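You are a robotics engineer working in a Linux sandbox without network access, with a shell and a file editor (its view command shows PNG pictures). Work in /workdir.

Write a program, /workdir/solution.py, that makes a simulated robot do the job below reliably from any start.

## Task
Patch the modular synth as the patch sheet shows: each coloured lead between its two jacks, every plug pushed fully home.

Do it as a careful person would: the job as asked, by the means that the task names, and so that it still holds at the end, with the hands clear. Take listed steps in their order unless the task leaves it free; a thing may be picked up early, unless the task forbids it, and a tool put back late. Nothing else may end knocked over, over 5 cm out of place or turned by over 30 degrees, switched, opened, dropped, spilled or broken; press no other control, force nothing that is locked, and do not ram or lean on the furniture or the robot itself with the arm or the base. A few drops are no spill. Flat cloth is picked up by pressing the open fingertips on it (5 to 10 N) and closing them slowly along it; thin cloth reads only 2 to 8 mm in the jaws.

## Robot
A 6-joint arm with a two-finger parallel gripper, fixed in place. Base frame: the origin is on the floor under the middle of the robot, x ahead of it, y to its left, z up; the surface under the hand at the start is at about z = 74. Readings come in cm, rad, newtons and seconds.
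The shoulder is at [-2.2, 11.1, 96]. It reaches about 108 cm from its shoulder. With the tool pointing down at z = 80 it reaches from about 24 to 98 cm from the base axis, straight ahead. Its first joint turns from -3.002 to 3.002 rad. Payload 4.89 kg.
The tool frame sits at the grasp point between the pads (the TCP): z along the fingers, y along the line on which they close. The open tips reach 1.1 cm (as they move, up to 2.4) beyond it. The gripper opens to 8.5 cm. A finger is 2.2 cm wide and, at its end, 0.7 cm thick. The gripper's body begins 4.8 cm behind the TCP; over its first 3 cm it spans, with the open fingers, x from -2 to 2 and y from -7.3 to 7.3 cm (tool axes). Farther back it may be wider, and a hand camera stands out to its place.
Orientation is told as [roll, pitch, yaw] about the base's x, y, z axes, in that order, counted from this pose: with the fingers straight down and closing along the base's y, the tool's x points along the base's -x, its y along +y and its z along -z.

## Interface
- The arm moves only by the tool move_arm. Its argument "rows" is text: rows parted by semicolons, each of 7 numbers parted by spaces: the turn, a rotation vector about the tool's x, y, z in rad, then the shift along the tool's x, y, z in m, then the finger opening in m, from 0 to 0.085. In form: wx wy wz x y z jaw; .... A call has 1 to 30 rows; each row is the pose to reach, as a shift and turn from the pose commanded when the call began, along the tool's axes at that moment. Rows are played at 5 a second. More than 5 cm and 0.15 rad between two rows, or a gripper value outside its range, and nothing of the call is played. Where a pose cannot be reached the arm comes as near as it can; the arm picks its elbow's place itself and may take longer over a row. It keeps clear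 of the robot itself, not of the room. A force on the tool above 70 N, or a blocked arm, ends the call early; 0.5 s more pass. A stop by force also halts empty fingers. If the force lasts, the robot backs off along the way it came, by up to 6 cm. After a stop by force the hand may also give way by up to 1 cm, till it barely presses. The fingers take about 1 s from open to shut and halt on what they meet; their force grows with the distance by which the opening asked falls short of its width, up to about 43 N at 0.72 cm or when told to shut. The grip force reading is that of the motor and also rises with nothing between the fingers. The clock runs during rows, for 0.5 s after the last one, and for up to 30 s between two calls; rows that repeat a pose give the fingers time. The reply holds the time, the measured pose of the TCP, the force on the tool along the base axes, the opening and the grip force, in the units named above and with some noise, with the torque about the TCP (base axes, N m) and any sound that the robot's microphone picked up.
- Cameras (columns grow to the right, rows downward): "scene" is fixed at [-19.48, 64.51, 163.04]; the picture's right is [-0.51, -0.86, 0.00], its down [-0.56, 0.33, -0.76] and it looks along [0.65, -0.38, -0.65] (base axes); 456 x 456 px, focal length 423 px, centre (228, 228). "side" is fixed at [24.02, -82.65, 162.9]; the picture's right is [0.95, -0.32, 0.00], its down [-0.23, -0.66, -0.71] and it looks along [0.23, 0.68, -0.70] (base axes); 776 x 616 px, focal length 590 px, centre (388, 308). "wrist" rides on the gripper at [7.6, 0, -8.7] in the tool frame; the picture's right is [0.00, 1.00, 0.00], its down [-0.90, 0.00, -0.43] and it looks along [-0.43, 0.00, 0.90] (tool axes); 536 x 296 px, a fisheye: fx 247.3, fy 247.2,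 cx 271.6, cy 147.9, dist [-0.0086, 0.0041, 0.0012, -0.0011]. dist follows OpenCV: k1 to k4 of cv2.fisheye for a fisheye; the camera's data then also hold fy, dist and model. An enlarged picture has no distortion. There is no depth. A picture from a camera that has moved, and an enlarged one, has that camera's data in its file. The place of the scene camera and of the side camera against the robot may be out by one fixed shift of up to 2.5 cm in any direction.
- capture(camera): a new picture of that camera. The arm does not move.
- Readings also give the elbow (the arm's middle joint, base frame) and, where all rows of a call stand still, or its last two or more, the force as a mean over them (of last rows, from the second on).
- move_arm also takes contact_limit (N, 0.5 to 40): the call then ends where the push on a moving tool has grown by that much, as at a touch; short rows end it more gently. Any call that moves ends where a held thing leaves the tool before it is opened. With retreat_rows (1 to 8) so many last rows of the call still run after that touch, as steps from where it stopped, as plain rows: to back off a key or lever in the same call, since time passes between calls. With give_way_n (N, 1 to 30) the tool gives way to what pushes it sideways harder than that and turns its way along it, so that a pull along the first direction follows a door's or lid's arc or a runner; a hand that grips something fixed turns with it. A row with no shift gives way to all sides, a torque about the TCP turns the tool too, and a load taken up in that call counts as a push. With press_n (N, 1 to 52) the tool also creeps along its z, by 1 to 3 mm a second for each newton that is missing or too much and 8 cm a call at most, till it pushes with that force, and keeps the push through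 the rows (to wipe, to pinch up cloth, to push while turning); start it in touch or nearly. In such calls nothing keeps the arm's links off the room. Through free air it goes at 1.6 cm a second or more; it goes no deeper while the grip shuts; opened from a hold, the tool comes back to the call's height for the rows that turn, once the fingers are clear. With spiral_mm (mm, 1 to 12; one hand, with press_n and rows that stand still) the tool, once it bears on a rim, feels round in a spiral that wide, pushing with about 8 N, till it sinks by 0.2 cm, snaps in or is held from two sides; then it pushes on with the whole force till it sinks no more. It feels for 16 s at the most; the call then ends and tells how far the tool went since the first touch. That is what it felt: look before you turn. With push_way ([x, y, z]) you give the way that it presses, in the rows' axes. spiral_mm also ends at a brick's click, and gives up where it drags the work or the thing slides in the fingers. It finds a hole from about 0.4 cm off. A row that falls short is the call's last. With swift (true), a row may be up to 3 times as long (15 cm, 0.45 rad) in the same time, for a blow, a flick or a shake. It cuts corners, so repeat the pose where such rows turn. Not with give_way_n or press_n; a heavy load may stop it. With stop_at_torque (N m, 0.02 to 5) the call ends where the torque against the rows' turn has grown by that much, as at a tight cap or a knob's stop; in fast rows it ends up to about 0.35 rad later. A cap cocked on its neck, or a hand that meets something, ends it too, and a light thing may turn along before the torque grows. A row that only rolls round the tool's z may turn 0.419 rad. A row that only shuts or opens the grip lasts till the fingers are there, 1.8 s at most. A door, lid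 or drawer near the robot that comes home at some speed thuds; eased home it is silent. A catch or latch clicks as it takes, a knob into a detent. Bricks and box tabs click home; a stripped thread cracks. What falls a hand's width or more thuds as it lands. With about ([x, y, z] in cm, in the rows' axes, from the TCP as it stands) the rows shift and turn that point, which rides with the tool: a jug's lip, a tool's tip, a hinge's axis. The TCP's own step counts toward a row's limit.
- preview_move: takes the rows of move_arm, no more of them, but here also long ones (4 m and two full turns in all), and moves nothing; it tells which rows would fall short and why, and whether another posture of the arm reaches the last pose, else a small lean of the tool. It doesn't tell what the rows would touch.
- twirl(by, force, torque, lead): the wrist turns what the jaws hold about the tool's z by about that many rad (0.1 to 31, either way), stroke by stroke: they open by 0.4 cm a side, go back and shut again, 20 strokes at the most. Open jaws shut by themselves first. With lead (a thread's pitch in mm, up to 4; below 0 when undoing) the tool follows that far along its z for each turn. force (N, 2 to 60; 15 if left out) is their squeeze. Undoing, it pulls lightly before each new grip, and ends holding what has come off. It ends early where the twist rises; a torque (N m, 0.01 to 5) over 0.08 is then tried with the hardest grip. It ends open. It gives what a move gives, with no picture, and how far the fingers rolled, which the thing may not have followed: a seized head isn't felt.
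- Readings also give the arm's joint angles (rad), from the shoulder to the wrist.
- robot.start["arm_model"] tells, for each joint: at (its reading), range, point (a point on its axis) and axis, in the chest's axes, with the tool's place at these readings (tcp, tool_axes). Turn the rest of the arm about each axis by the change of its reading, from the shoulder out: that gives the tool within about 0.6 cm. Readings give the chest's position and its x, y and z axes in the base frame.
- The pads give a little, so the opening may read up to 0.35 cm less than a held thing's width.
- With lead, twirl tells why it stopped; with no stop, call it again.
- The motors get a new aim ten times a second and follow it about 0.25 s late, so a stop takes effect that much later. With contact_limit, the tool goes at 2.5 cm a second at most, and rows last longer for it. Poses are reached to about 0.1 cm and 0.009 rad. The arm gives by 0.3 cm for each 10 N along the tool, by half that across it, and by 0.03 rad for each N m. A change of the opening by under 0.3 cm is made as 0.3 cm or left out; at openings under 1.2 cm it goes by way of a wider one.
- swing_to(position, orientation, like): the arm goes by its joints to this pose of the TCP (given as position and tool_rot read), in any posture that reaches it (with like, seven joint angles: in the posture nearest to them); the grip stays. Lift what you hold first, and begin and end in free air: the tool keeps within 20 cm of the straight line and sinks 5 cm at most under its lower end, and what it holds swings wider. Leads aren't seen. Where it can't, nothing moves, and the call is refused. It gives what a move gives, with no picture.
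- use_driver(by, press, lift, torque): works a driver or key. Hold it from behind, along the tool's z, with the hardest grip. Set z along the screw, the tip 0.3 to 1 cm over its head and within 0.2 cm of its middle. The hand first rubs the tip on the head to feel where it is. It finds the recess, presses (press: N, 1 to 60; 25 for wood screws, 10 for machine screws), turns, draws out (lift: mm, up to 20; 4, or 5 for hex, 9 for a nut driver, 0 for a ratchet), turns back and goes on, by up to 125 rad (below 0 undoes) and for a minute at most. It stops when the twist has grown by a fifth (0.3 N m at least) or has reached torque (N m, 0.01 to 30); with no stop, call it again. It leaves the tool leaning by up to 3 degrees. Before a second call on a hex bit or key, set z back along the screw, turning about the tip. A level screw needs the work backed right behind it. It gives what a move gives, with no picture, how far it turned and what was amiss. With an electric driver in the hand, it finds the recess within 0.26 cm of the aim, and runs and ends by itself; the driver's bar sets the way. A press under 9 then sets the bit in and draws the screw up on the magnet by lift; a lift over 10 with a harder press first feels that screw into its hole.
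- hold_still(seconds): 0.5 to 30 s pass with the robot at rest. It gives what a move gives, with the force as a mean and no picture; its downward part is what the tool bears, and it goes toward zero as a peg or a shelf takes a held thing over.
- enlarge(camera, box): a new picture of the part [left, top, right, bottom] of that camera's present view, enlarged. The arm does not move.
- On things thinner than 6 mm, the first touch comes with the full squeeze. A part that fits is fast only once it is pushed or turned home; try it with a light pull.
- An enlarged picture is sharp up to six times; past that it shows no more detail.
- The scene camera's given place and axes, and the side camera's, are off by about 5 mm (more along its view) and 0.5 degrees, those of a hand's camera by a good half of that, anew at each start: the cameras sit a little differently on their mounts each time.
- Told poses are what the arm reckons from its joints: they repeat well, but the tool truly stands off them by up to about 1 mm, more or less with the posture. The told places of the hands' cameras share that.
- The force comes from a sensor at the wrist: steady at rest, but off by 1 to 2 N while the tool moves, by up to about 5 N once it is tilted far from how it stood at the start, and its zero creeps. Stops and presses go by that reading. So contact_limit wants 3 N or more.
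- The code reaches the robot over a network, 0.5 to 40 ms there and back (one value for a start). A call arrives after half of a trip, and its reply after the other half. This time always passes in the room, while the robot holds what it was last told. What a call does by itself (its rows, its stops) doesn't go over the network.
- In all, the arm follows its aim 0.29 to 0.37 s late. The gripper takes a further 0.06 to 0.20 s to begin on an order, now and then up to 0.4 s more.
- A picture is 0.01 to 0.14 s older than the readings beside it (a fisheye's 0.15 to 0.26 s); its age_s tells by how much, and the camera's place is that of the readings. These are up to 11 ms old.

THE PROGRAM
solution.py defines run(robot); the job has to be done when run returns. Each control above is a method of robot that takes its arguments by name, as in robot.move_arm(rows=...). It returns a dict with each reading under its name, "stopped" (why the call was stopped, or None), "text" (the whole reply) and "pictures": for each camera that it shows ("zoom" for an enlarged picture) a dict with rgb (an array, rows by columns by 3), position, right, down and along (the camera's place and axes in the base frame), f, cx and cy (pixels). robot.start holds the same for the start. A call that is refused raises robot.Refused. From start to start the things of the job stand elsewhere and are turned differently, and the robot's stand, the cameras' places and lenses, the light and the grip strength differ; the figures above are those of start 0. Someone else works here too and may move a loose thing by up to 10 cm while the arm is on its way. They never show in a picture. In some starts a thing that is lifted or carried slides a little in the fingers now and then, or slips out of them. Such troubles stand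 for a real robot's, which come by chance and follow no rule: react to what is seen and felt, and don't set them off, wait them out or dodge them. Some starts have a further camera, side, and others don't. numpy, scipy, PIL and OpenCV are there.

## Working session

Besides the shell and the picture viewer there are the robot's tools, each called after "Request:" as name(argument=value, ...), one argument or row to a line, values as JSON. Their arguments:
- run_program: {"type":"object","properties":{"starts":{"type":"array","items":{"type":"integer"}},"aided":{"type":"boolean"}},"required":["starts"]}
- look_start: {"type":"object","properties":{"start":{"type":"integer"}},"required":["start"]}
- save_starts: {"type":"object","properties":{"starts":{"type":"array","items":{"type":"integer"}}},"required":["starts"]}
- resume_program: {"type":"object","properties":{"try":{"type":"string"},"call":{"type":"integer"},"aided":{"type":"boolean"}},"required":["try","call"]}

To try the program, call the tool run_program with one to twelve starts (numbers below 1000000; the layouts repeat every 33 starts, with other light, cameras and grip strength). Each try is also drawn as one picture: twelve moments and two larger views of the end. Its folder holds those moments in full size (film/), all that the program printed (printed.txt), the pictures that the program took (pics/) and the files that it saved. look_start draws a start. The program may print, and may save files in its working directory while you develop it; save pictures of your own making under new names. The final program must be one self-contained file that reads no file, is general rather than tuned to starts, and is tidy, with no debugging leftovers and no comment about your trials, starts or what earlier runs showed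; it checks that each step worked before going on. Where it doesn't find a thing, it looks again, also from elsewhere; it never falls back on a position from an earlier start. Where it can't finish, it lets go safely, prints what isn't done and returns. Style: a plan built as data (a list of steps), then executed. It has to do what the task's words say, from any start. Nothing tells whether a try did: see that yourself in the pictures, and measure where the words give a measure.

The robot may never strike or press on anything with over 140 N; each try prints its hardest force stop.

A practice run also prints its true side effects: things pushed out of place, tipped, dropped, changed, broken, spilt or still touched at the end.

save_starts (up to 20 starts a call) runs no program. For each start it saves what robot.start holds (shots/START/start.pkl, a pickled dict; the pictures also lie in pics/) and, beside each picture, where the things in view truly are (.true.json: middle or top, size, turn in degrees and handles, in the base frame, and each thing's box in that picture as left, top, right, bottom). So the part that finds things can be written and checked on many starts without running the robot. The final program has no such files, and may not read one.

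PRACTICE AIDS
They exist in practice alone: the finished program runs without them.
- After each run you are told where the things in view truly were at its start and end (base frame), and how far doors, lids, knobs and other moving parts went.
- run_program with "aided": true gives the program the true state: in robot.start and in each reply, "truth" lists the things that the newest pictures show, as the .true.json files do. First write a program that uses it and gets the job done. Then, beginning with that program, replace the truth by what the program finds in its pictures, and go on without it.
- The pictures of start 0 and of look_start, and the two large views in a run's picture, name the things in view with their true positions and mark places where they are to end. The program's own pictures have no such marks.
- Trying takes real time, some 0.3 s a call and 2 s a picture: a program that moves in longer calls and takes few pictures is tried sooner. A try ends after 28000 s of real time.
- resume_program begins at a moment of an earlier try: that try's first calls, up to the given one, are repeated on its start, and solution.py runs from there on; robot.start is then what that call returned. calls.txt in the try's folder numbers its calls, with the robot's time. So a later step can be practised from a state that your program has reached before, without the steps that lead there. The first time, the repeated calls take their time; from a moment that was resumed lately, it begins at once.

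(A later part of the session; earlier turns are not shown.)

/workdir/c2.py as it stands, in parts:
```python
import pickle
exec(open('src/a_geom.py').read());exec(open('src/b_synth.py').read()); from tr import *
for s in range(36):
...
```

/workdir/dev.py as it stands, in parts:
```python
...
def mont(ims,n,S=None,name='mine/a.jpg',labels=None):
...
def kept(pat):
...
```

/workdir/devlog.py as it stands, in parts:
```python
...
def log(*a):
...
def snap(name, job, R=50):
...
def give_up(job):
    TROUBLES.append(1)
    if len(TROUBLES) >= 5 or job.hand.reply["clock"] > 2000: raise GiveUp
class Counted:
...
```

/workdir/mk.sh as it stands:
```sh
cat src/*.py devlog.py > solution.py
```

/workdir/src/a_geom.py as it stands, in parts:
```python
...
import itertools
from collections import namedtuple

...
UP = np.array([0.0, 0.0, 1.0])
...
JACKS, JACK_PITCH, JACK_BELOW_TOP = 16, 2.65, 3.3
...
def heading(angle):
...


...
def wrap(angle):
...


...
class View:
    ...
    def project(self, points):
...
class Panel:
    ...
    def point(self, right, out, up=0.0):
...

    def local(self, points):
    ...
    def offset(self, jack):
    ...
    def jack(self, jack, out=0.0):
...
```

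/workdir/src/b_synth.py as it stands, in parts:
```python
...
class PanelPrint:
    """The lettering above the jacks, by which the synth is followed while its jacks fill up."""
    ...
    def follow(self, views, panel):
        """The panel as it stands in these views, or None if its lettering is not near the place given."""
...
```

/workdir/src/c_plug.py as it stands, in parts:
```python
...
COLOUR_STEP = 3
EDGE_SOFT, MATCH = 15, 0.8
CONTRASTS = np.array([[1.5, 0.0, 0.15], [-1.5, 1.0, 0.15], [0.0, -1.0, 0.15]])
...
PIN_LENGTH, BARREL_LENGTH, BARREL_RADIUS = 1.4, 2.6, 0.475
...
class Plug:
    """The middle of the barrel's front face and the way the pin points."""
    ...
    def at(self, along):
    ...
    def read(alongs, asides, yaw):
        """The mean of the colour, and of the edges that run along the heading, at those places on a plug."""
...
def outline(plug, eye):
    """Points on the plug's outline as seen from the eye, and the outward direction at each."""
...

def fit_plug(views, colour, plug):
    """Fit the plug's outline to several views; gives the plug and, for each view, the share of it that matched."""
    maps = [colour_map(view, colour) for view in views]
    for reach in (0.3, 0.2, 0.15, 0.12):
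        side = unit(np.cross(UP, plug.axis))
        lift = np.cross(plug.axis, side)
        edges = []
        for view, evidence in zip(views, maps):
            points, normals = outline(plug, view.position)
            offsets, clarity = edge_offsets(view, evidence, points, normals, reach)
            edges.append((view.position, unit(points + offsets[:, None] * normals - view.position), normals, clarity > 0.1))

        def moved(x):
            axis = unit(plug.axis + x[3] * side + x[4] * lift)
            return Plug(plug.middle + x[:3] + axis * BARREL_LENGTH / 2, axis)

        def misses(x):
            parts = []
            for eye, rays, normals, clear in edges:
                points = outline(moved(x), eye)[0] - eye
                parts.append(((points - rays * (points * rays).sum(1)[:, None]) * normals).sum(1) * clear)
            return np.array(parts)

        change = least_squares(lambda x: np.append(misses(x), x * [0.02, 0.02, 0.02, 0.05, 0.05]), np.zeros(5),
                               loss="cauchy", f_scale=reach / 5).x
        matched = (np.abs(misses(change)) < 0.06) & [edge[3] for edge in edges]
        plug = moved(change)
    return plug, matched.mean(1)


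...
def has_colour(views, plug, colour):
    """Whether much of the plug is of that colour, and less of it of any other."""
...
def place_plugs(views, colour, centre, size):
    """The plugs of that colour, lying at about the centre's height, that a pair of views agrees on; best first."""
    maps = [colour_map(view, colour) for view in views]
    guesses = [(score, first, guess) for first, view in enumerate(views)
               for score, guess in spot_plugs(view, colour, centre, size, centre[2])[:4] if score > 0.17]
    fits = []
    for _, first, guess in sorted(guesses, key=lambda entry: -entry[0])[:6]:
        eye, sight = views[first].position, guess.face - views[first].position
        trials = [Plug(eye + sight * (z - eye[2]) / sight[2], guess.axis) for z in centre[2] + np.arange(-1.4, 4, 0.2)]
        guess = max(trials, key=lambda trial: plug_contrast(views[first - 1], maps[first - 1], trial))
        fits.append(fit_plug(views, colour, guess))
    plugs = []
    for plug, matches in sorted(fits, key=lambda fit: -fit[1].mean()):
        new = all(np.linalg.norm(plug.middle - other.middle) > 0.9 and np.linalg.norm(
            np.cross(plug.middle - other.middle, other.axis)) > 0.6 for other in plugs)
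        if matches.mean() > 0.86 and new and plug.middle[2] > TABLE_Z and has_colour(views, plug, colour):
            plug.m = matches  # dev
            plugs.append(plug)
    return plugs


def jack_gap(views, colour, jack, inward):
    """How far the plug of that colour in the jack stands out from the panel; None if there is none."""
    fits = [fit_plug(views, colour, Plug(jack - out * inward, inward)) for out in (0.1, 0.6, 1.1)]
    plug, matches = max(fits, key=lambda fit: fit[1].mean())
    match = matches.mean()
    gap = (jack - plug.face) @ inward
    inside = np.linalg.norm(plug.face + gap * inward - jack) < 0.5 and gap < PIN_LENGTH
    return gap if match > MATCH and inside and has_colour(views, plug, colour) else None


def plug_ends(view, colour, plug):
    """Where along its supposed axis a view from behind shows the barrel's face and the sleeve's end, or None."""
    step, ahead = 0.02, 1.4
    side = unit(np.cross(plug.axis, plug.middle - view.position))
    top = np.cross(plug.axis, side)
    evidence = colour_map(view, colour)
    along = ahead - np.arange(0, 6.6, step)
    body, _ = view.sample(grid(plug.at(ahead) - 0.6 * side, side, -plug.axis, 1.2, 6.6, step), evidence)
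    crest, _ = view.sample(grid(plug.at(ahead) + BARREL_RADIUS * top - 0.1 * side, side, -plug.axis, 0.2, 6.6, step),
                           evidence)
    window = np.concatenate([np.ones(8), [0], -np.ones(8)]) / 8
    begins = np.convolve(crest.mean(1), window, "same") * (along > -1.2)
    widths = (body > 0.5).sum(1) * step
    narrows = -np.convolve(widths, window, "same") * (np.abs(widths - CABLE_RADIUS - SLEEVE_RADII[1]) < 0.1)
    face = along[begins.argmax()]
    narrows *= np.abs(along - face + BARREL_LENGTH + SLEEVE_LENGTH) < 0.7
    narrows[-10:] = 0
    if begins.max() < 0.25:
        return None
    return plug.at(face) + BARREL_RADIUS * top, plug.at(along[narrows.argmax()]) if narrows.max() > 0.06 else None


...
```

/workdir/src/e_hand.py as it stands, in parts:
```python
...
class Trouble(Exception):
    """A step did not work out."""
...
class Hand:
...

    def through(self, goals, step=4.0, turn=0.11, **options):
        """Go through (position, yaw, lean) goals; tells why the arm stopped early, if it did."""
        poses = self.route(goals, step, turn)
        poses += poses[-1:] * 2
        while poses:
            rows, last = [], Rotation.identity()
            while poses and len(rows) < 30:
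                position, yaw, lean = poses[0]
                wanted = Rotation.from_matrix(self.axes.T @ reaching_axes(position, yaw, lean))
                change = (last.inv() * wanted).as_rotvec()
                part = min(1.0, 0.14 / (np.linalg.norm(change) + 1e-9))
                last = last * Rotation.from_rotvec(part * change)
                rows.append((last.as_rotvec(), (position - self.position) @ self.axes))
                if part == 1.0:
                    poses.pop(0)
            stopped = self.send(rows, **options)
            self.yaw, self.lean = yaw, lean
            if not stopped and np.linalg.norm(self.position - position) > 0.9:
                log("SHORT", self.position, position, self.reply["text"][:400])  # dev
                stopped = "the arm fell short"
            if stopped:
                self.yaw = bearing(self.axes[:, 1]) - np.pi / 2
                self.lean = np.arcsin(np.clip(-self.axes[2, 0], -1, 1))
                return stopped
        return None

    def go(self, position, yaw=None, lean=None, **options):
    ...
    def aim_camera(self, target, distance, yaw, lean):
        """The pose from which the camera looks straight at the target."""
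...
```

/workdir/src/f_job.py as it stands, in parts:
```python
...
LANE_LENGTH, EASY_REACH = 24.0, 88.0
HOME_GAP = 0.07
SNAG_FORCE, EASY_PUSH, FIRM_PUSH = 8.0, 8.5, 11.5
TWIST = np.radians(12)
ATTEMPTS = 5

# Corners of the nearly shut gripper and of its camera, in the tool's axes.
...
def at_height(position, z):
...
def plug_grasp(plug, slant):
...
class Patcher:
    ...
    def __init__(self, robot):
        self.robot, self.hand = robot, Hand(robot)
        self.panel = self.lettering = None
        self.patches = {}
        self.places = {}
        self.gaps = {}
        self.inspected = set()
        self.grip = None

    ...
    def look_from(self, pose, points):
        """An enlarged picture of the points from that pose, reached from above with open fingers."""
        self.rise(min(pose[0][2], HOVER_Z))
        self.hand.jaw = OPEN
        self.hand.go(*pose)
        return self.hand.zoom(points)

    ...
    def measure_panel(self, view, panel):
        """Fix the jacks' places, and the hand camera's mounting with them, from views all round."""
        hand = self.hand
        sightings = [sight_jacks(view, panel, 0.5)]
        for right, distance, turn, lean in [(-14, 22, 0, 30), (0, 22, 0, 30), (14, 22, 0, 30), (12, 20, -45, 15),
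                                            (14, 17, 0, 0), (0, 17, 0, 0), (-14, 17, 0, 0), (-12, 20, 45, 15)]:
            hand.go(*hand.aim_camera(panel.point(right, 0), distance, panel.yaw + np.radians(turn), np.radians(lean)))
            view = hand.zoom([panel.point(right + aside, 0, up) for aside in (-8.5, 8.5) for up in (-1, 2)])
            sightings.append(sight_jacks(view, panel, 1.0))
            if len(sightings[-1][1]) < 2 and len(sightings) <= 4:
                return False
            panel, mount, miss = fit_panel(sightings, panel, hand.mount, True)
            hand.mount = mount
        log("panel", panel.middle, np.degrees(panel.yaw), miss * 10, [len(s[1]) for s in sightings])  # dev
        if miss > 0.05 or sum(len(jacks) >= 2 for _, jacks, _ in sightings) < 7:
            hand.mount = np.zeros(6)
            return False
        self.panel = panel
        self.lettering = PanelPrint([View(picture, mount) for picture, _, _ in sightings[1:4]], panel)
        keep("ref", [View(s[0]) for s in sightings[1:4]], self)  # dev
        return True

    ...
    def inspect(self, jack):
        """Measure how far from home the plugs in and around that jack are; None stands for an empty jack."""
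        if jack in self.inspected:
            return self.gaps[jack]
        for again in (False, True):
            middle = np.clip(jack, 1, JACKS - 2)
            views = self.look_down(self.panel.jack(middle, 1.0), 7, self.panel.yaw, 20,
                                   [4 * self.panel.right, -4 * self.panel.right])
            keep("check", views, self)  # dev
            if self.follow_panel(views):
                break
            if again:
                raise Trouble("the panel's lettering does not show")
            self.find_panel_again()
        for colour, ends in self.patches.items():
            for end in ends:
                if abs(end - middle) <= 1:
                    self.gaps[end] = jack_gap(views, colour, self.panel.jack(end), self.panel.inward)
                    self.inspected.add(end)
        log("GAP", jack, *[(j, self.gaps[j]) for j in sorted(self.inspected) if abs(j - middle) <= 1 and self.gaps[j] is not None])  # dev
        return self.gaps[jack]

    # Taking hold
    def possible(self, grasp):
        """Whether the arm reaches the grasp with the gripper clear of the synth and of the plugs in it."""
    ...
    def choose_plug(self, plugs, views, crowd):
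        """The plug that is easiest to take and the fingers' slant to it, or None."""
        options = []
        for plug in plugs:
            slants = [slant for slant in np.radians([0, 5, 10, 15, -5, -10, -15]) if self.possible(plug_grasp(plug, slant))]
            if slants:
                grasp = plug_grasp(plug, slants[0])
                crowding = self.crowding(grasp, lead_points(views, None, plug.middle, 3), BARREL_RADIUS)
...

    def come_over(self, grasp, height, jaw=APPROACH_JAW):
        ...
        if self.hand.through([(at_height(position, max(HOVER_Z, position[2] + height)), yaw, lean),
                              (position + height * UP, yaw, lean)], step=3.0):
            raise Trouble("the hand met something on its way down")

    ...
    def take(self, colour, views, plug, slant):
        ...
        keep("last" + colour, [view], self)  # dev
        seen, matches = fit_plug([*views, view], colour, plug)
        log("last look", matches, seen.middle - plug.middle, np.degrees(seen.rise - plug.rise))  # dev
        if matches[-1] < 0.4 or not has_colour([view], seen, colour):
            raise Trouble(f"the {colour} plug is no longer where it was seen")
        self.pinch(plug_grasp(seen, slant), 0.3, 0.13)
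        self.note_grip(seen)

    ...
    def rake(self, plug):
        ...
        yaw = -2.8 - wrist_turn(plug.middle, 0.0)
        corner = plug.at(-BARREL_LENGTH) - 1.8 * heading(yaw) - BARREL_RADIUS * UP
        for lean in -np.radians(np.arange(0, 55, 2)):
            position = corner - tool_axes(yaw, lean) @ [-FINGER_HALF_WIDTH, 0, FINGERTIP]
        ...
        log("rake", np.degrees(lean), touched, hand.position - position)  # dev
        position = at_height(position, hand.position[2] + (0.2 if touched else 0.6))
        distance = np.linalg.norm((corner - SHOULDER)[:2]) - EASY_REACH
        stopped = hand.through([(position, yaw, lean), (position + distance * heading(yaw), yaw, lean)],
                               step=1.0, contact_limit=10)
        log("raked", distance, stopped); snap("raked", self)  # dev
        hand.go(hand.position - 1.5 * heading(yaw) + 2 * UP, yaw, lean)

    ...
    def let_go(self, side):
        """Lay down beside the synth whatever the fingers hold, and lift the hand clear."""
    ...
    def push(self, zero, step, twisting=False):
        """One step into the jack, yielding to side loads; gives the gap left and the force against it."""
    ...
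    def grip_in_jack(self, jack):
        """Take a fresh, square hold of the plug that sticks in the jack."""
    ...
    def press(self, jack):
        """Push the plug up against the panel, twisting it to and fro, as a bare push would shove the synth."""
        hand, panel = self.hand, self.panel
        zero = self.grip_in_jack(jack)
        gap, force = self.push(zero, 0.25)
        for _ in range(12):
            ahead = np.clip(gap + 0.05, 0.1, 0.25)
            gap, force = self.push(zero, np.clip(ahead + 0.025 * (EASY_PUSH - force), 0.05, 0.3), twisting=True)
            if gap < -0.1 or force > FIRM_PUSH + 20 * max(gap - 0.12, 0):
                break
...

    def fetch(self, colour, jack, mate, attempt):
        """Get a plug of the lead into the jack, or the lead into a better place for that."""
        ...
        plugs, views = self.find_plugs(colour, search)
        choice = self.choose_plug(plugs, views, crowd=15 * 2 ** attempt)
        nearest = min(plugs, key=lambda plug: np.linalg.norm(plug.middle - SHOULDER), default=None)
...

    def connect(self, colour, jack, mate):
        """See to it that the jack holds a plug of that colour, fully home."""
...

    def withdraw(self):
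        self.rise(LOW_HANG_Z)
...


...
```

```bash
cd /workdir && python3 - <<'EOF'
p='src/c_plug.py'; s=open(p).read()
s=s.replace("def fit_plug(views, colour, plug):","def fit_plug(views, colour, plug, reaches=(0.3, 0.2, 0.15, 0.12)):")
s=s.replace("    for reach in (0.3, 0.2, 0.15, 0.12):\n","    for reach in reaches:\n")
old=s[s.index("    fits = [fit_plug(views, colour, Plug(jack - out"):s.index("def plug_ends")]
new='''    fits = []
    for out in (0.06, 0.35, 0.65, 1.0):
        plug, matches = fit_plug(views, colour, Plug(jack - out * inward, inward), (0.2, 0.13, 0.1))
        gap = (jack - plug.face) @ inward
        if np.linalg.norm(plug.face + gap * inward - jack) < 0.5 and matches.mean() > 0.8:
            fits.append((matches.mean() - 0.15 * (gap < -0.08), gap, plug))
    _, gap, plug = max(fits, key=lambda fit: fit[0], default=(0, None, None))
    return gap if fits and has_colour(views, plug, colour) else None


'''
s=s.replace(old,new).replace("EDGE_SOFT, MATCH = 15, 0.8","EDGE_SOFT = 15")
open(p,'w').write(s)

p='src/f_job.py'; s=open(p).read()
s=s.replace("HOME_GAP = 0.07","HOME_GAP = 0.045")
s=s.replace("        self.gaps = {}\n","        self.gaps = {}\n        self.presses = Counter()\n")
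s=s.replace("if gap < -0.1 or force > FIRM_PUSH","if gap < -0.17 or force > FIRM_PUSH")
s=s.replace('''        zero = self.grip_in_jack(jack)
        gap, force = self.push(zero, 0.25)''','''        zero = self.grip_in_jack(jack)
        self.presses[jack] += 1
        gap, force = self.push(zero, 0.25)''')
old=s[s.index("    def connect(self"):s.index("    def withdraw")]
new='''    def is_home(self, jack):
        """Whether the plug sits flush; after repeated presses a hairline is put down to the measurement."""
        gap = self.gaps.get(jack)
        return gap is not None and gap <= HOME_GAP * (2 if self.presses[jack] > 2 else 1)

    def connect(self, colour, jack, mate):
        """See to it that the jack holds a plug of that colour, fully home."""
        if self.gaps.get(jack) is not None:
            self.inspect(jack)
        for attempt in range(ATTEMPTS):
            if self.is_home(jack):
                return
            try:
                if self.gaps.get(jack) is None:
                    self.fetch(colour, jack, mate, attempt)
                else:
                    self.press(jack)
            except Trouble as trouble:
                print(f"{colour} lead, jack {jack + 1}: {trouble}")
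                log("TROUBLE", colour, jack, trouble); snap("trouble", self); give_up(self)  # dev
                self.let_go(np.sign(self.panel.offset(mate if self.gaps.get(mate) is not None else jack)))
            self.inspect(jack)
        if not self.is_home(jack):
            raise Trouble("no plug is home in it")

'''
s=s.replace(old,new)
s=s.replace('''        if jack in self.inspected:
            return self.gaps[jack]
''','''        if jack in self.inspected:
            return
''').replace('''is not None])  # dev
        return self.gaps[jack]
''','''is not None])  # dev
''')
# slants, crowding
s=s.replace('''            slants = [slant for slant in np.radians([0, 5, 10, 15, -5, -10, -15]) if self.possible(plug_grasp(plug, slant))]
''','''            slants = [slant for slant in SLANTS if self.possible(plug_grasp(plug, slant))]
''')
s=s.replace("TWIST = np.radians(12)\n","TWIST = np.radians(12)\nSLANTS = np.radians([0, 5, 10, 12.5, 15, -5, -10, -15, 17.5, 20, 22.5, 25])\n")
s=s.replace("crowd=15 * 2 ** attempt)","crowd=60 if attempt == 2 and not half_done else np.inf)")
s=s.replace('''        seen, matches = fit_plug([*views, view], colour, plug)
        log("last look", matches, seen.middle - plug.middle, np.degrees(seen.rise - plug.rise))  # dev
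        if matches[-1] < 0.4 or not has_colour([view], seen, colour):
            raise Trouble(f"the {colour} plug is no longer where it was seen")
''','''        here, matches = fit_plug([view], colour, plug)
        if matches[0] < 0.6 or not has_colour([view], here, colour):
            raise Trouble(f"the {colour} plug is no longer where it was seen")
        seen, _ = fit_plug([*views, view], colour, plug)
        log("last look", matches, _, here.middle - plug.middle, seen.middle - plug.middle, np.degrees(seen.rise - plug.rise))  # dev
''')
s=s.replace('''        corner = plug.at(-BARREL_LENGTH) - 1.8 * heading(yaw) - BARREL_RADIUS * UP
''','''        beyond = 0.5 + (0.9 + abs(np.cos(yaw - plug.yaw))) / max(abs(np.sin(yaw - plug.yaw)), 0.4)
        corner = plug.at(-BARREL_LENGTH) - beyond * heading(yaw) - BARREL_RADIUS * UP
''')
s=s.replace('''        position = at_height(position, hand.position[2] + (0.2 if touched else 0.6))
''','''        if hand.position[2] < position[2] + 0.5:
            position = at_height(position, hand.position[2] + (0.2 if touched else 0.6))
        else:
            position = hand.position
''')
s=s.replace('snap("raked", self)  # dev','snap("raked", self); give_up(self)  # dev')
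open(p,'w').write(s)
p='src/a_geom.py'; s=open(p).read()
s=s.replace("from collections import namedtuple","from collections import Counter, namedtuple")
open(p,'w').write(s)
EOF
sed -i 's/len(TROUBLES) >= 5/len(TROUBLES) >= 8/' devlog.py
cat > t9.py <<'EOF'
exec(open('dev.py').read())
import collections
PAT={'blue': [0, 3], 'yellow': [1, 10], 'green': [2, 8], 'red': [5, 7], 'orange': [9, 12], 'purple': [11, 13], 'pink': [14, 15]}
COL={j:c for c in PAT for j in PAT[c]}
H=collections.Counter()
for run in sys.argv[1:]:
    K=kept(run); r=[k for k in K if k['name']=='ref'][-1]; pr=PanelPrint(r['V'],r['P'])
    for i,k in enumerate(K[:110]):
        if k['name']=='check':
            P=pr.follow(k['V'],k['P'])
            if P is None: continue
            mid=int(round(P.local((k['V'][0].position+k['V'][1].position)/2)[0]/JACK_PITCH+7.5)); nxt=K[i+1]['gaps']
            for j in (mid-1,mid,mid+1):
                if j in COL:
                    g=jack_gap(k['V'],COL[j],P.jack(j),P.inward); o=nxt.get(j)
                    H[None if g is None else round(float(g),2)]+=1
                    if (g is None)!=(o is None) or g is not None and (abs(g-o)>0.04 or g<-0.06): print(run,i,j,o,g)
        elif k['name'].startswith('last'):
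            pass
print(sorted((k,v) for k,v in H.items() if k is not None),H[None])
EOF
(python3 t9.py 020_start61 020_start46 020_start62 > /tmp/a.txt &  python3 t9.py 020_start49 020_start57 020_start51 > /tmp/b.txt; wait); cat /tmp/a.txt /tmp/b.txt; cat t1.py
```

```text
020_start61 93 0 -0.03943644614042307 0.05868883696662905
020_start61 93 1 -0.20551965231507321 0.0416131894538777
020_start46 100 15 -0.18098823811268297 -0.02723248532480853
020_start62 89 8 -0.04652240123242469 0.08144733491743994
020_start62 89 10 -0.001606993688941191 0.11745367814232277
020_start62 93 8 0.04484161203192309 0.08664900589088043
[(-0.04, 2), (-0.03, 11), (-0.02, 23), (-0.01, 25), (-0.0, 26), (0.01, 22), (0.02, 9), (0.03, 3), (0.04, 3), (0.05, 2), (0.06, 1), (0.07, 2), (0.08, 2), (0.09, 1), (0.12, 1)] 49
020_start49 64 7 0.04358610733593149 -0.00840466256320681
020_start49 76 3 -0.12031640186032865 -0.046611792956147716
[(-0.05, 1), (-0.04, 1), (-0.03, 2), (-0.02, 10), (-0.01, 25), (-0.0, 26), (0.01, 21), (0.02, 17), (0.03, 11), (0.04, 4), (0.06, 1)] 51
exec(open('dev.py').read())
import time
from multiprocessing import Pool
O={}
for f in sorted(glob.glob('src_old14/[abc]*.py')): exec(open(f).read(),O)
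S=pickle.load(open('mine/set.pkl','rb'))
def views(it): return [View(dict(p,rgb=cv2.imdecode(p['rgb'],1)),it['mount']) for p in it['pics']]
def centre(V):
    A=np.zeros((3,3));b=np.zeros(3)
    r=V[0].ray(np.array(V[0].rgb.shape[1::-1])/2); return V[0].position+r*(BOARD_Z-V[0].position[2])/r[2]
SHEET={'blue': [0, 3], 'yellow': [1, 10], 'green': [2, 8], 'red': [5, 7], 'orange': [9, 12], 'purple': [11, 13], 'pink': [14, 15]}
def near(n):
    it=S['near'][n]; V=views(it); c=it['name'][4:]; P=Panel(*it['panel']); out=[]
    for fn in ((O['place_plugs'],) if OLD else ())+(place_plugs,):
        out.append(np.array([[*P.local(p.middle),np.degrees(wrap(p.yaw-P.yaw)),np.degrees(p.rise),100*np.mean(getattr(p,'m',1))] for p in fn(V,c,centre(V),16)]).reshape(-1,6))
    return out
def check(n):
    it=S['check'][n]; V=views(it); P=Panel(*it['panel'])
    key=it['run']
    if key not in LET:
        return []
    P=LET[key].follow(V,P)
    if P is None: return []
    mid=round(P.local((V[0].position+V[1].position)/2)[0]/JACK_PITCH+7.5); out=[]
    for c,ends in SHEET.items():
        for j in ends:
            if abs(j-mid)<=1: out.append((j,O['jack_gap'](V,c,P.jack(j),P.inward),jack_gap(V,c,P.jack(j),P.inward)))
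    return out
if __name__=='__main__':
    colour_tables(); O['colour_tables']()
    if sys.argv[1]=='near':
        import os
        OLD=not os.path.exists('mine/near_old.pkl')
        with Pool(2) as p: R=p.map(near,range(len(S['near'])))
        if OLD: pickle.dump([r[0] for r in R],open('mine/near_old.pkl','wb'))
        old=[np.pad(a,((0,0),(0,1))) for a in pickle.load(open('mine/near_old.pkl','rb'))]; D=[]; lost=[];gained=[]
        for n,(a,r) in enumerate(zip(old,R)):
            b=r[-1]; it=S['near'][n]
            for p in a:
                d=[q-p for q in b if np.linalg.norm((q-p)[:3])<0.7]
                if d: D.append(d[0])
                else: lost.append(f"{n}:{it['run'][4:]}{it['name'][4:7]}{np.round(p,1).tolist()}")
            for q in b:
                if not any(np.linalg.norm((q-p)[:3])<0.7 for p in a): gained.append(f"{n}{it['name'][4]}({q[0]:.0f},{q[1]:.0f},{q[2]:.1f},{q[3]:.0f},{q[4]:.0f},m{q[5]:.0f})")
        D=np.array(D); print(len(D),np.round(D.mean(0),2),np.round(D.std(0),2))
        for X in (old,[r[-1] for r in R]):
            A=np.vstack(X); A=A[(np.abs(A[:,2]+9.33)<0.4)&(np.abs(A[:,4])<8)]; print('flat',len(A),np.round(A[:,[2,4]].mean(0),2),np.round(A[:,[2,4]].std(0),3))
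        print('lost',len(lost),*lost[:25]); print('gained',len(gained),*gained[:90])
    else:
        LET={}
        for run in ['012_start2','014_start2','014_start5','014_start18']:
            if not glob.glob(f'mine/let{run}.pkl'):
                k=[k for k in kept(run) if k['name']=='ref'][0]; pickle.dump(PanelPrint(k['V'],k['P']).image,open(f'mine/let{run}.pkl','wb'))
            L=PanelPrint.__new__(PanelPrint); L.image=pickle.load(open(f'mine/let{run}.pkl','rb')); LET[run]=L
        with Pool(2) as p: R=p.map(check,range(len(S['check'])))
        T={}
        for n,r in enumerate(R):
            for j,a,b in r:
                if (a is None)!=(b is None): print('differs',n,S['check'][n]['run'],j,a,b)
                elif a is not None: T.setdefault((S['check'][n]['run'],j),[]).append((a,b))
        for k,v in sorted(T.items()): v=np.array(v); print(k[0][:3]+k[0][9:],k[1],len(v),np.round(np.median(v,0),2),np.round(v.min(0),2),np.round(v.max(0),2))
```

```bash
cd /workdir && cat > t10.py <<'EOF'
exec(open('dev.py').read())
PAT={'blue': [0, 3], 'yellow': [1, 10], 'green': [2, 8], 'red': [5, 7], 'orange': [9, 12], 'purple': [11, 13], 'pink': [14, 15]}
COL={j:c for c in PAT for j in PAT[c]}
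ims=[];L=[]
for a in sys.argv[1:]:
    run,i,j=a.split(':'); i=int(i); j=int(j)
    K=kept(run); r=[k for k in K if k['name']=='ref'][-1]; k=K[i]; pr=PanelPrint(r['V'],r['P'])
    P=pr.follow(k['V'],k['P']); jack=P.jack(j)
    fits=[fit_plug(k['V'],COL[j],Plug(jack-o*P.inward,P.inward),(0.2,0.13,0.1)) for o in (0.06,0.35,0.65)]
    print(a,k['P'].local(P.middle).round(2),[(P.local(p.face).round(2)-[P.offset(j),0,0],np.degrees([wrap(p.yaw-P.yaw),p.rise]).round(1),m.round(2)) for p,m in fits])
    p,m=max(fits,key=lambda f:f[1].mean())
    for v in k['V']:
        c=v.project(P.jack(j,1.3)); s=5; R=55
        im=cv2.warpAffine(v.rgb,np.float32([[s,0,s*(R-c[0])],[0,s,s*(R-c[1])]]),(2*R*s,2*R*s),flags=cv2.INTER_CUBIC)
        for u in v.project(outline(p,v.position)[0]): cv2.circle(im,tuple(((u-c+R)*s).astype(int)),2,(0,255,255),-1)
        cv2.circle(im,tuple(((v.project(jack)-c+R)*s).astype(int)),3,(255,0,0),-1)
        ims.append(im); L.append(a[-9:])
mont(ims,4,labels=L)
EOF
python3 t10.py 020_start62:89:8 020_start62:89:10 020_start62:93:8 020_start61:93:0 | sed 's/array//g'; python3 t1.py check
```

```text
020_start62:89:8 [-0.01  0.06  0.  ] [(([0.015, 0.08 , 0.11 ]), ([-0.7,  1.3]), ([1.  , 0.75])), (([ 0.035, -1.09 , -0.06 ]), ([-1.2, -4.2]), ([0.39, 0.57])), (([ 0.005, -0.56 , -0.09 ]), ([ 0.1, -6.8]), ([0.71, 0.68]))]
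020_start62:89:10 [-0.01  0.06  0.  ] [(([-0.035,  0.12 ,  0.14 ]), ([-1.2,  1.4]), ([1.  , 0.75])), (([-0.035,  0.12 ,  0.14 ]), ([-1.2,  1.4]), ([1.  , 0.75])), (([-0.005, -0.97 ,  0.42 ]), ([-1.6, 13.3]), ([0.64, 0.64]))]
020_start62:93:8 [-0.   -0.03  0.  ] [(([-0.015,  0.09 ,  0.39 ]), ([0.1, 0.3]), ([1., 1.])), (([-0.185, -0.89 ,  0.73 ]), ([5.4, 6.3]), ([0.64, 0.64])), (([ 0.195, -1.37 ,  1.26 ]), ([-6.3, 24.3]), ([0.36, 0.36]))]
020_start61:93:0 [0.02 0.08 0.  ] [(([-0.035,  0.06 , -0.09 ]), ([ 1.2, -0.8]), ([0.79, 1.  ])), (([-0.035,  0.06 , -0.09 ]), ([ 1.2, -0.9]), ([0.79, 1.  ])), (([-0.035, -1.02 , -0.24 ]), ([ 0.5, -5.2]), ([0.5 , 0.54]))]
0122 0 1 [-0.02 -0.01] [-0.02 -0.01] [-0.02 -0.01]
0122 1 2 [0.37 0.43] [0.35 0.41] [0.39 0.44]
0122 2 3 [0.03 0.06] [0.03 0.05] [0.04 0.06]
0122 3 1 [0.07 0.09] [0.07 0.09] [0.07 0.09]
0122 5 1 [0.07 0.11] [0.07 0.11] [0.07 0.11]
0122 7 2 [-0.03 -0.01] [-0.04 -0.02] [-0.01  0.01]
0122 8 2 [0.1  0.11] [0.1  0.11] [0.11 0.11]
0122 9 1 [0.15 0.17] [0.15 0.17] [0.15 0.17]
0122 11 2 [-0.02  0.01] [-0.04  0.01] [-0.01  0.02]
0122 12 1 [0.11 0.13] [0.11 0.13] [0.11 0.13]
0122 13 2 [0.26 0.27] [0.24 0.25] [0.28 0.3 ]
0122 14 2 [0.39 0.4 ] [0.39 0.4 ] [0.39 0.41]
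0122 15 2 [0.25 0.31] [0.24 0.29] [0.26 0.32]
01418 0 2 [-0.03 -0.02] [-0.06 -0.04] [-0.01 -0.  ]
01418 2 16 [0.02 0.02] [-0.03 -0.03] [0.04 0.04]
01418 3 4 [0.02 0.02] [-0.02 -0.01] [0.04 0.03]
01418 5 3 [-0.01  0.01] [-0.03  0.01] [-0.    0.02]
01418 7 14 [0.01 0.03] [-0.01  0.01] [0.03 0.04]
01418 11 11 [0.01 0.02] [-0.03 -0.03] [0.03 0.03]
01418 12 9 [0.49 0.46] [ 0.05 -0.01] [1.03 0.99]
01418 13 12 [0.01 0.02] [-0.02 -0.02] [0.07 0.04]
01418 14 8 [-0.    0.03] [-0.12  0.01] [0.04 0.05]
01418 15 6 [ 0.01 -0.02] [-0.01 -0.04] [0.02 0.01]
0142 0 4 [0.01 0.  ] [-0.01 -0.02] [0.02 0.01]
0142 1 7 [0.15 0.2 ] [-0.04 -0.02] [0.37 0.42]
0142 2 18 [-0.01 -0.01] [-0.06 -0.07] [0.02 0.02]
0142 5 3 [-0.02 -0.01] [-0.04 -0.02] [-0.    0.01]
0142 7 7 [-0.01  0.  ] [-0.03 -0.02] [0.   0.02]
0142 8 4 [0.03 0.01] [ 0.01 -0.01] [0.03 0.01]
0142 9 2 [-0.01 -0.01] [-0.02 -0.01] [-0.   -0.01]
0142 11 7 [-0.02 -0.  ] [-0.07 -0.03] [0.   0.04]
0142 13 4 [0.   0.01] [-0.02 -0.02] [0.04 0.04]
0142 14 3 [-0.01 -0.01] [-0.03 -0.03] [0.01 0.01]
0142 15 3 [-0.11 -0.  ] [-0.17 -0.02] [-0.1   0.01]
0145 1 1 [-0.   -0.03] [-0.   -0.03] [-0.   -0.03]
0145 2 4 [0.02 0.  ] [-0.   -0.02] [0.03 0.01]
0145 5 1 [0.01 0.02] [0.01 0.02] [0.01 0.02]
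0145 7 2 [0.03 0.03] [0.03 0.03] [0.04 0.03]
0145 11 9 [-0.02 -0.  ] [-0.03 -0.02] [0.02 0.04]
0145 13 6 [0.08 0.02] [ 0.03 -0.02] [0.09 0.03]
0145 14 10 [0.02 0.  ] [ 0.   -0.01] [0.17 0.21]
0145 15 5 [-0.02 -0.02] [-0.04 -0.02] [0.3  0.36]
```

View /workdir/mine/a.jpg

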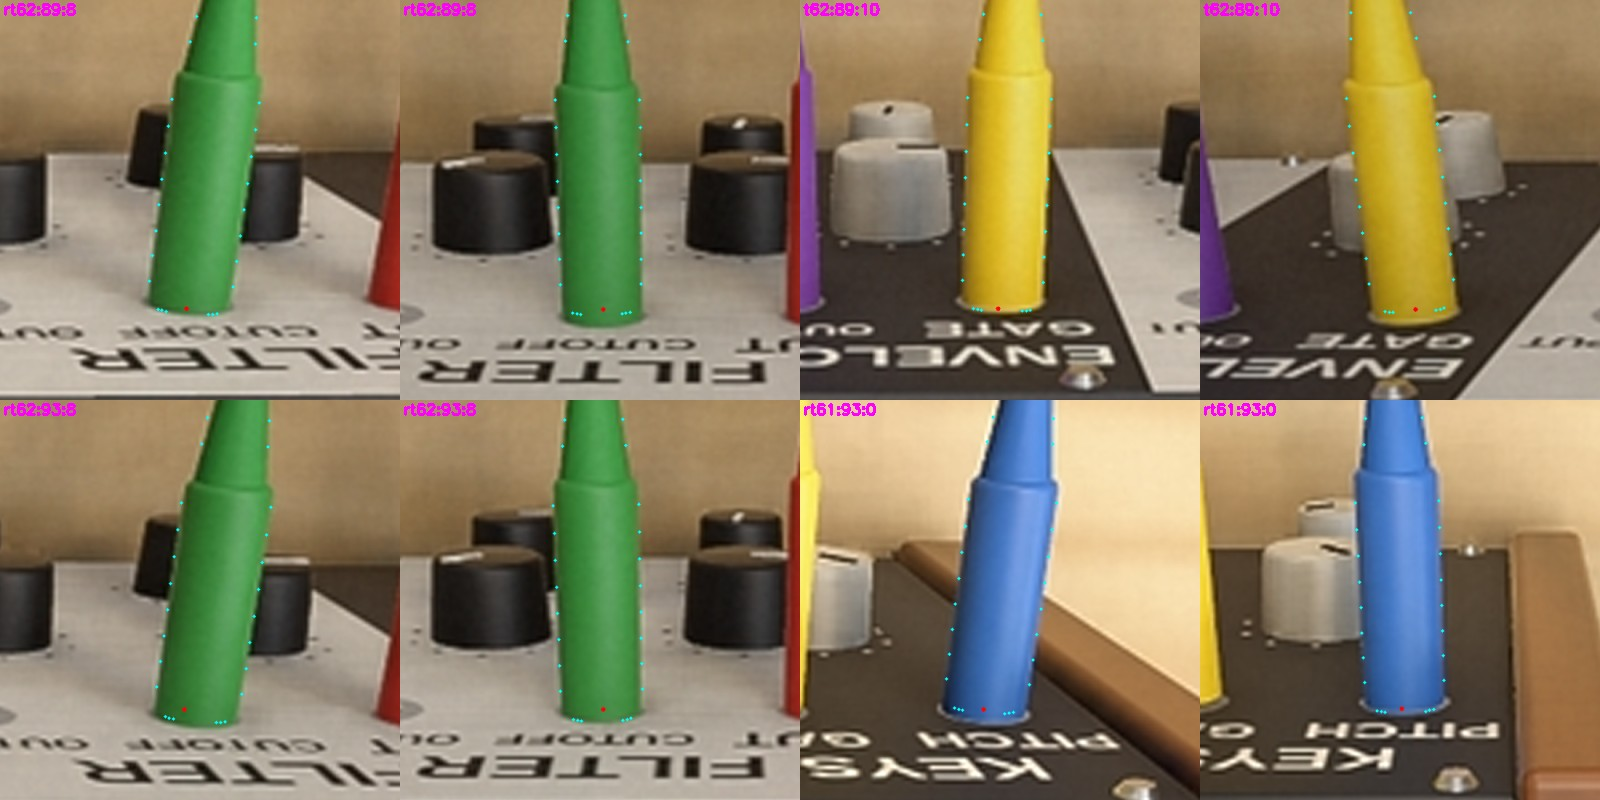

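```bash
cd /workdir && for s in 58 49 62 51 46 57 61 64; do echo -n "$s age "; cat runs/020_start$s/pics/0[2-4]*zoom.json | grep -o '"age_s": *[0-9.]*' | awk '{a+=$2;n++} END{printf "%.3f ",a/n}'; grep "^last look" runs/020_start$s/log.txt | tr -d '[]' | awk '{printf "%s ",$5}'; grep "^panel \[" runs/020_start$s/log.txt | cut -d']' -f2; done
```

```text
58 age 0.200 1.00 0.93 1.00 1.00 1.00 1.00 1.00 1.00 1.00 1.00 1.00 1.00 0.79 1.00  45.15 0.13 [16 6 6 6 7 6 6 6 7
49 age 0.196 1.00 1.00 1.00 1.00 1.00 1.00 1.00 1.00 1.00 1.00 1.00 1.00  45.01 0.14 [16 6 6 6 7 6 6 6 7
62 age 0.192 1.00 1.00 1.00 1.00 1.00 1.00 1.00 1.00 1.00 1.00 1.00 1.00  45.37 0.09 [16 6 6 6 7 6 6 6 7
51 age 0.180 1.00 1.00 1.00 1.00 1.00 1.00 1.00 1.00 1.00 1.00 1.00 1.00 1.00 1.00  44.99 0.09 [16 6 6 6 7 6 6 6 7
46 age 0.201 1.00 1.00 1.00 1.00 1.00 1.00 1.00 1.00 1.00 1.00 1.00 1.00 1.00 1.00  45.30 0.17 [16 6 6 6 7 6 6 6 7
57 age 0.203 1.00 0.89 0.61 1.00 0.96 1.00 1.00 0.32 1.00 1.00 1.00 0.96 0.93 1.00 1.00  44.69 0.13 [16 6 6 6 7 6 6 6 7
61 age 0.183 1.00 1.00 1.00 1.00 1.00 0.96 1.00 1.00 1.00 1.00 1.00 1.00 1.00 1.00  44.99 0.08 [16 6 6 6 7 6 6 6 7
64 age 0.234 0.11 0.82 1.00 1.00 1.00 1.00 1.00 1.00 1.00 1.00 1.00 1.00 1.00 1.00 1.00  43.80 0.10 [15 6 6 6 7 6 6 6 7
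```

```bash
cd /workdir && for s in 58 49 62 51 46 57 61 64; do echo -n "$s "; grep "^slip" runs/020_start$s/log.txt | tr -d '[]' | awk '{printf "%s,%s,%.0f ",$2,$3,$4}'; echo; done; grep -h "^enter" runs/020_*/log.txt | awk '{print $2}' | sort | uniq -c; grep -h "^width" runs/020_*/log.txt | awk '{print $2}' | sort | uniq -c | tr '\n' ';'; python3 - <<'EOF'
p='src/e_hand.py'; s=open(p).read()
s=s.replace("def through(self, goals, step=4.0, turn=0.11, **options):","def through(self, goals, step=4.0, turn=0.11, settle=2, **options):")
s=s.replace("poses += poses[-1:] * 2","poses += poses[-1:] * settle")
open(p,'w').write(s)
p='src/f_job.py'; s=open(p).read()
s=s.replace("self.hand.go(*pose)\n","self.hand.go(*pose, settle=STEADY)\n")
s=s.replace("(position + height * UP, yaw, lean)], step=3.0):","(position + height * UP, yaw, lean)], step=3.0, settle=STEADY):")
s=s.replace("hand.go(*hand.aim_camera(panel.point(right, 0), distance, panel.yaw + np.radians(turn), np.radians(lean)))",
 "hand.go(*hand.aim_camera(panel.point(right, 0), distance, panel.yaw + np.radians(turn), np.radians(lean)),\n                    settle=STEADY)")
s=s.replace("ATTEMPTS = 5\n","STEADY = 4\nATTEMPTS = 5\n")
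open(p,'w').write(s)
EOF
sh mk.sh && python3 -c "import solution"
```

```text
58 -0.17,-0.03,1 -0.10,-0.02,0 -0.04,0.01,2 -0.08,0.00,2 -0.06,-0.02,-0 -0.05,-0.00,0 -0.01,-0.01,-1 -0.03,-0.01,0 -0.05,0.00,1 0.01,0.01,0 0.00,0.00,0 -0.03,0.01,1 -0.06,-0.02,-0 -0.09,-0.00,1 
49 -0.14,-0.03,0 -0.07,-0.01,0 -0.08,-0.04,-2 -0.08,-0.01,0 0.01,0.01,0 -0.01,0.01,0 -0.02,-0.00,0 -0.03,-0.01,0 -0.06,-0.00,1 -0.06,-0.00,1 0.01,0.01,1 0.04,0.02,1 
62 -0.04,-0.01,-0 0.01,-0.00,-0 0.07,0.01,-0 0.01,-0.00,-0 0.06,0.02,0 0.05,0.02,1 0.00,0.00,0 0.10,0.02,-0 -0.04,0.00,1 0.07,0.01,-0 -0.02,0.01,1 0.05,0.02,1 
51 -0.01,-0.03,-2 -0.03,-0.01,0 0.09,0.02,-0 -0.07,-0.03,-1 0.12,0.02,-0 0.05,0.01,-0 0.07,0.01,-0 0.08,0.02,0 0.07,-0.00,-1 0.06,0.02,1 0.01,-0.00,-0 0.09,0.02,-0 0.01,0.01,1 -0.01,-0.01,-1 
46 -0.02,-0.00,0 -0.01,-0.01,-0 0.12,0.03,1 -0.01,0.00,0 0.13,0.02,-1 0.09,0.01,-1 0.03,0.01,-0 0.08,0.04,2 -0.02,-0.00,0 0.10,0.02,-0 -0.05,-0.00,0 0.08,0.02,0 0.03,0.01,-0 0.01,0.01,0 
57 0.04,-0.00,-1 0.12,0.02,-1 -0.13,-0.04,-1 0.06,-0.01,-2 -0.12,-0.02,0 -0.15,-0.02,0 0.05,0.00,-0 -0.03,-0.02,-1 -0.02,-0.00,0 -0.05,-0.00,0 0.06,-0.02,-2 0.03,-0.01,-1 0.02,0.01,0 -0.06,-0.03,-1 
61 -0.11,-0.03,-0 -0.02,-0.01,-0 -0.09,-0.01,1 -0.06,-0.00,1 -0.10,-0.01,1 -0.09,-0.03,-1 -0.02,-0.01,-0 -0.05,-0.00,0 -0.03,0.01,1 -0.03,-0.01,-1 -0.10,-0.04,-2 -0.03,0.01,1 -0.01,0.00,0 -0.04,0.00,1 
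64 -0.11,-0.02,-0 -0.08,-0.02,-1 -0.01,0.01,1 -0.08,-0.01,1 -0.08,-0.02,-0 -0.08,-0.02,-0 0.00,0.01,1 -0.06,-0.02,-0 -0.04,0.01,2 -0.01,0.02,2 -0.10,0.01,2 -0.06,-0.00,1 -0.03,-0.00,1 -0.03,-0.00,0 
    108 0.00
      4 0.91;     21 0.92;     13 0.93;     21 0.95;     91 0.96;     66 0.97;
```

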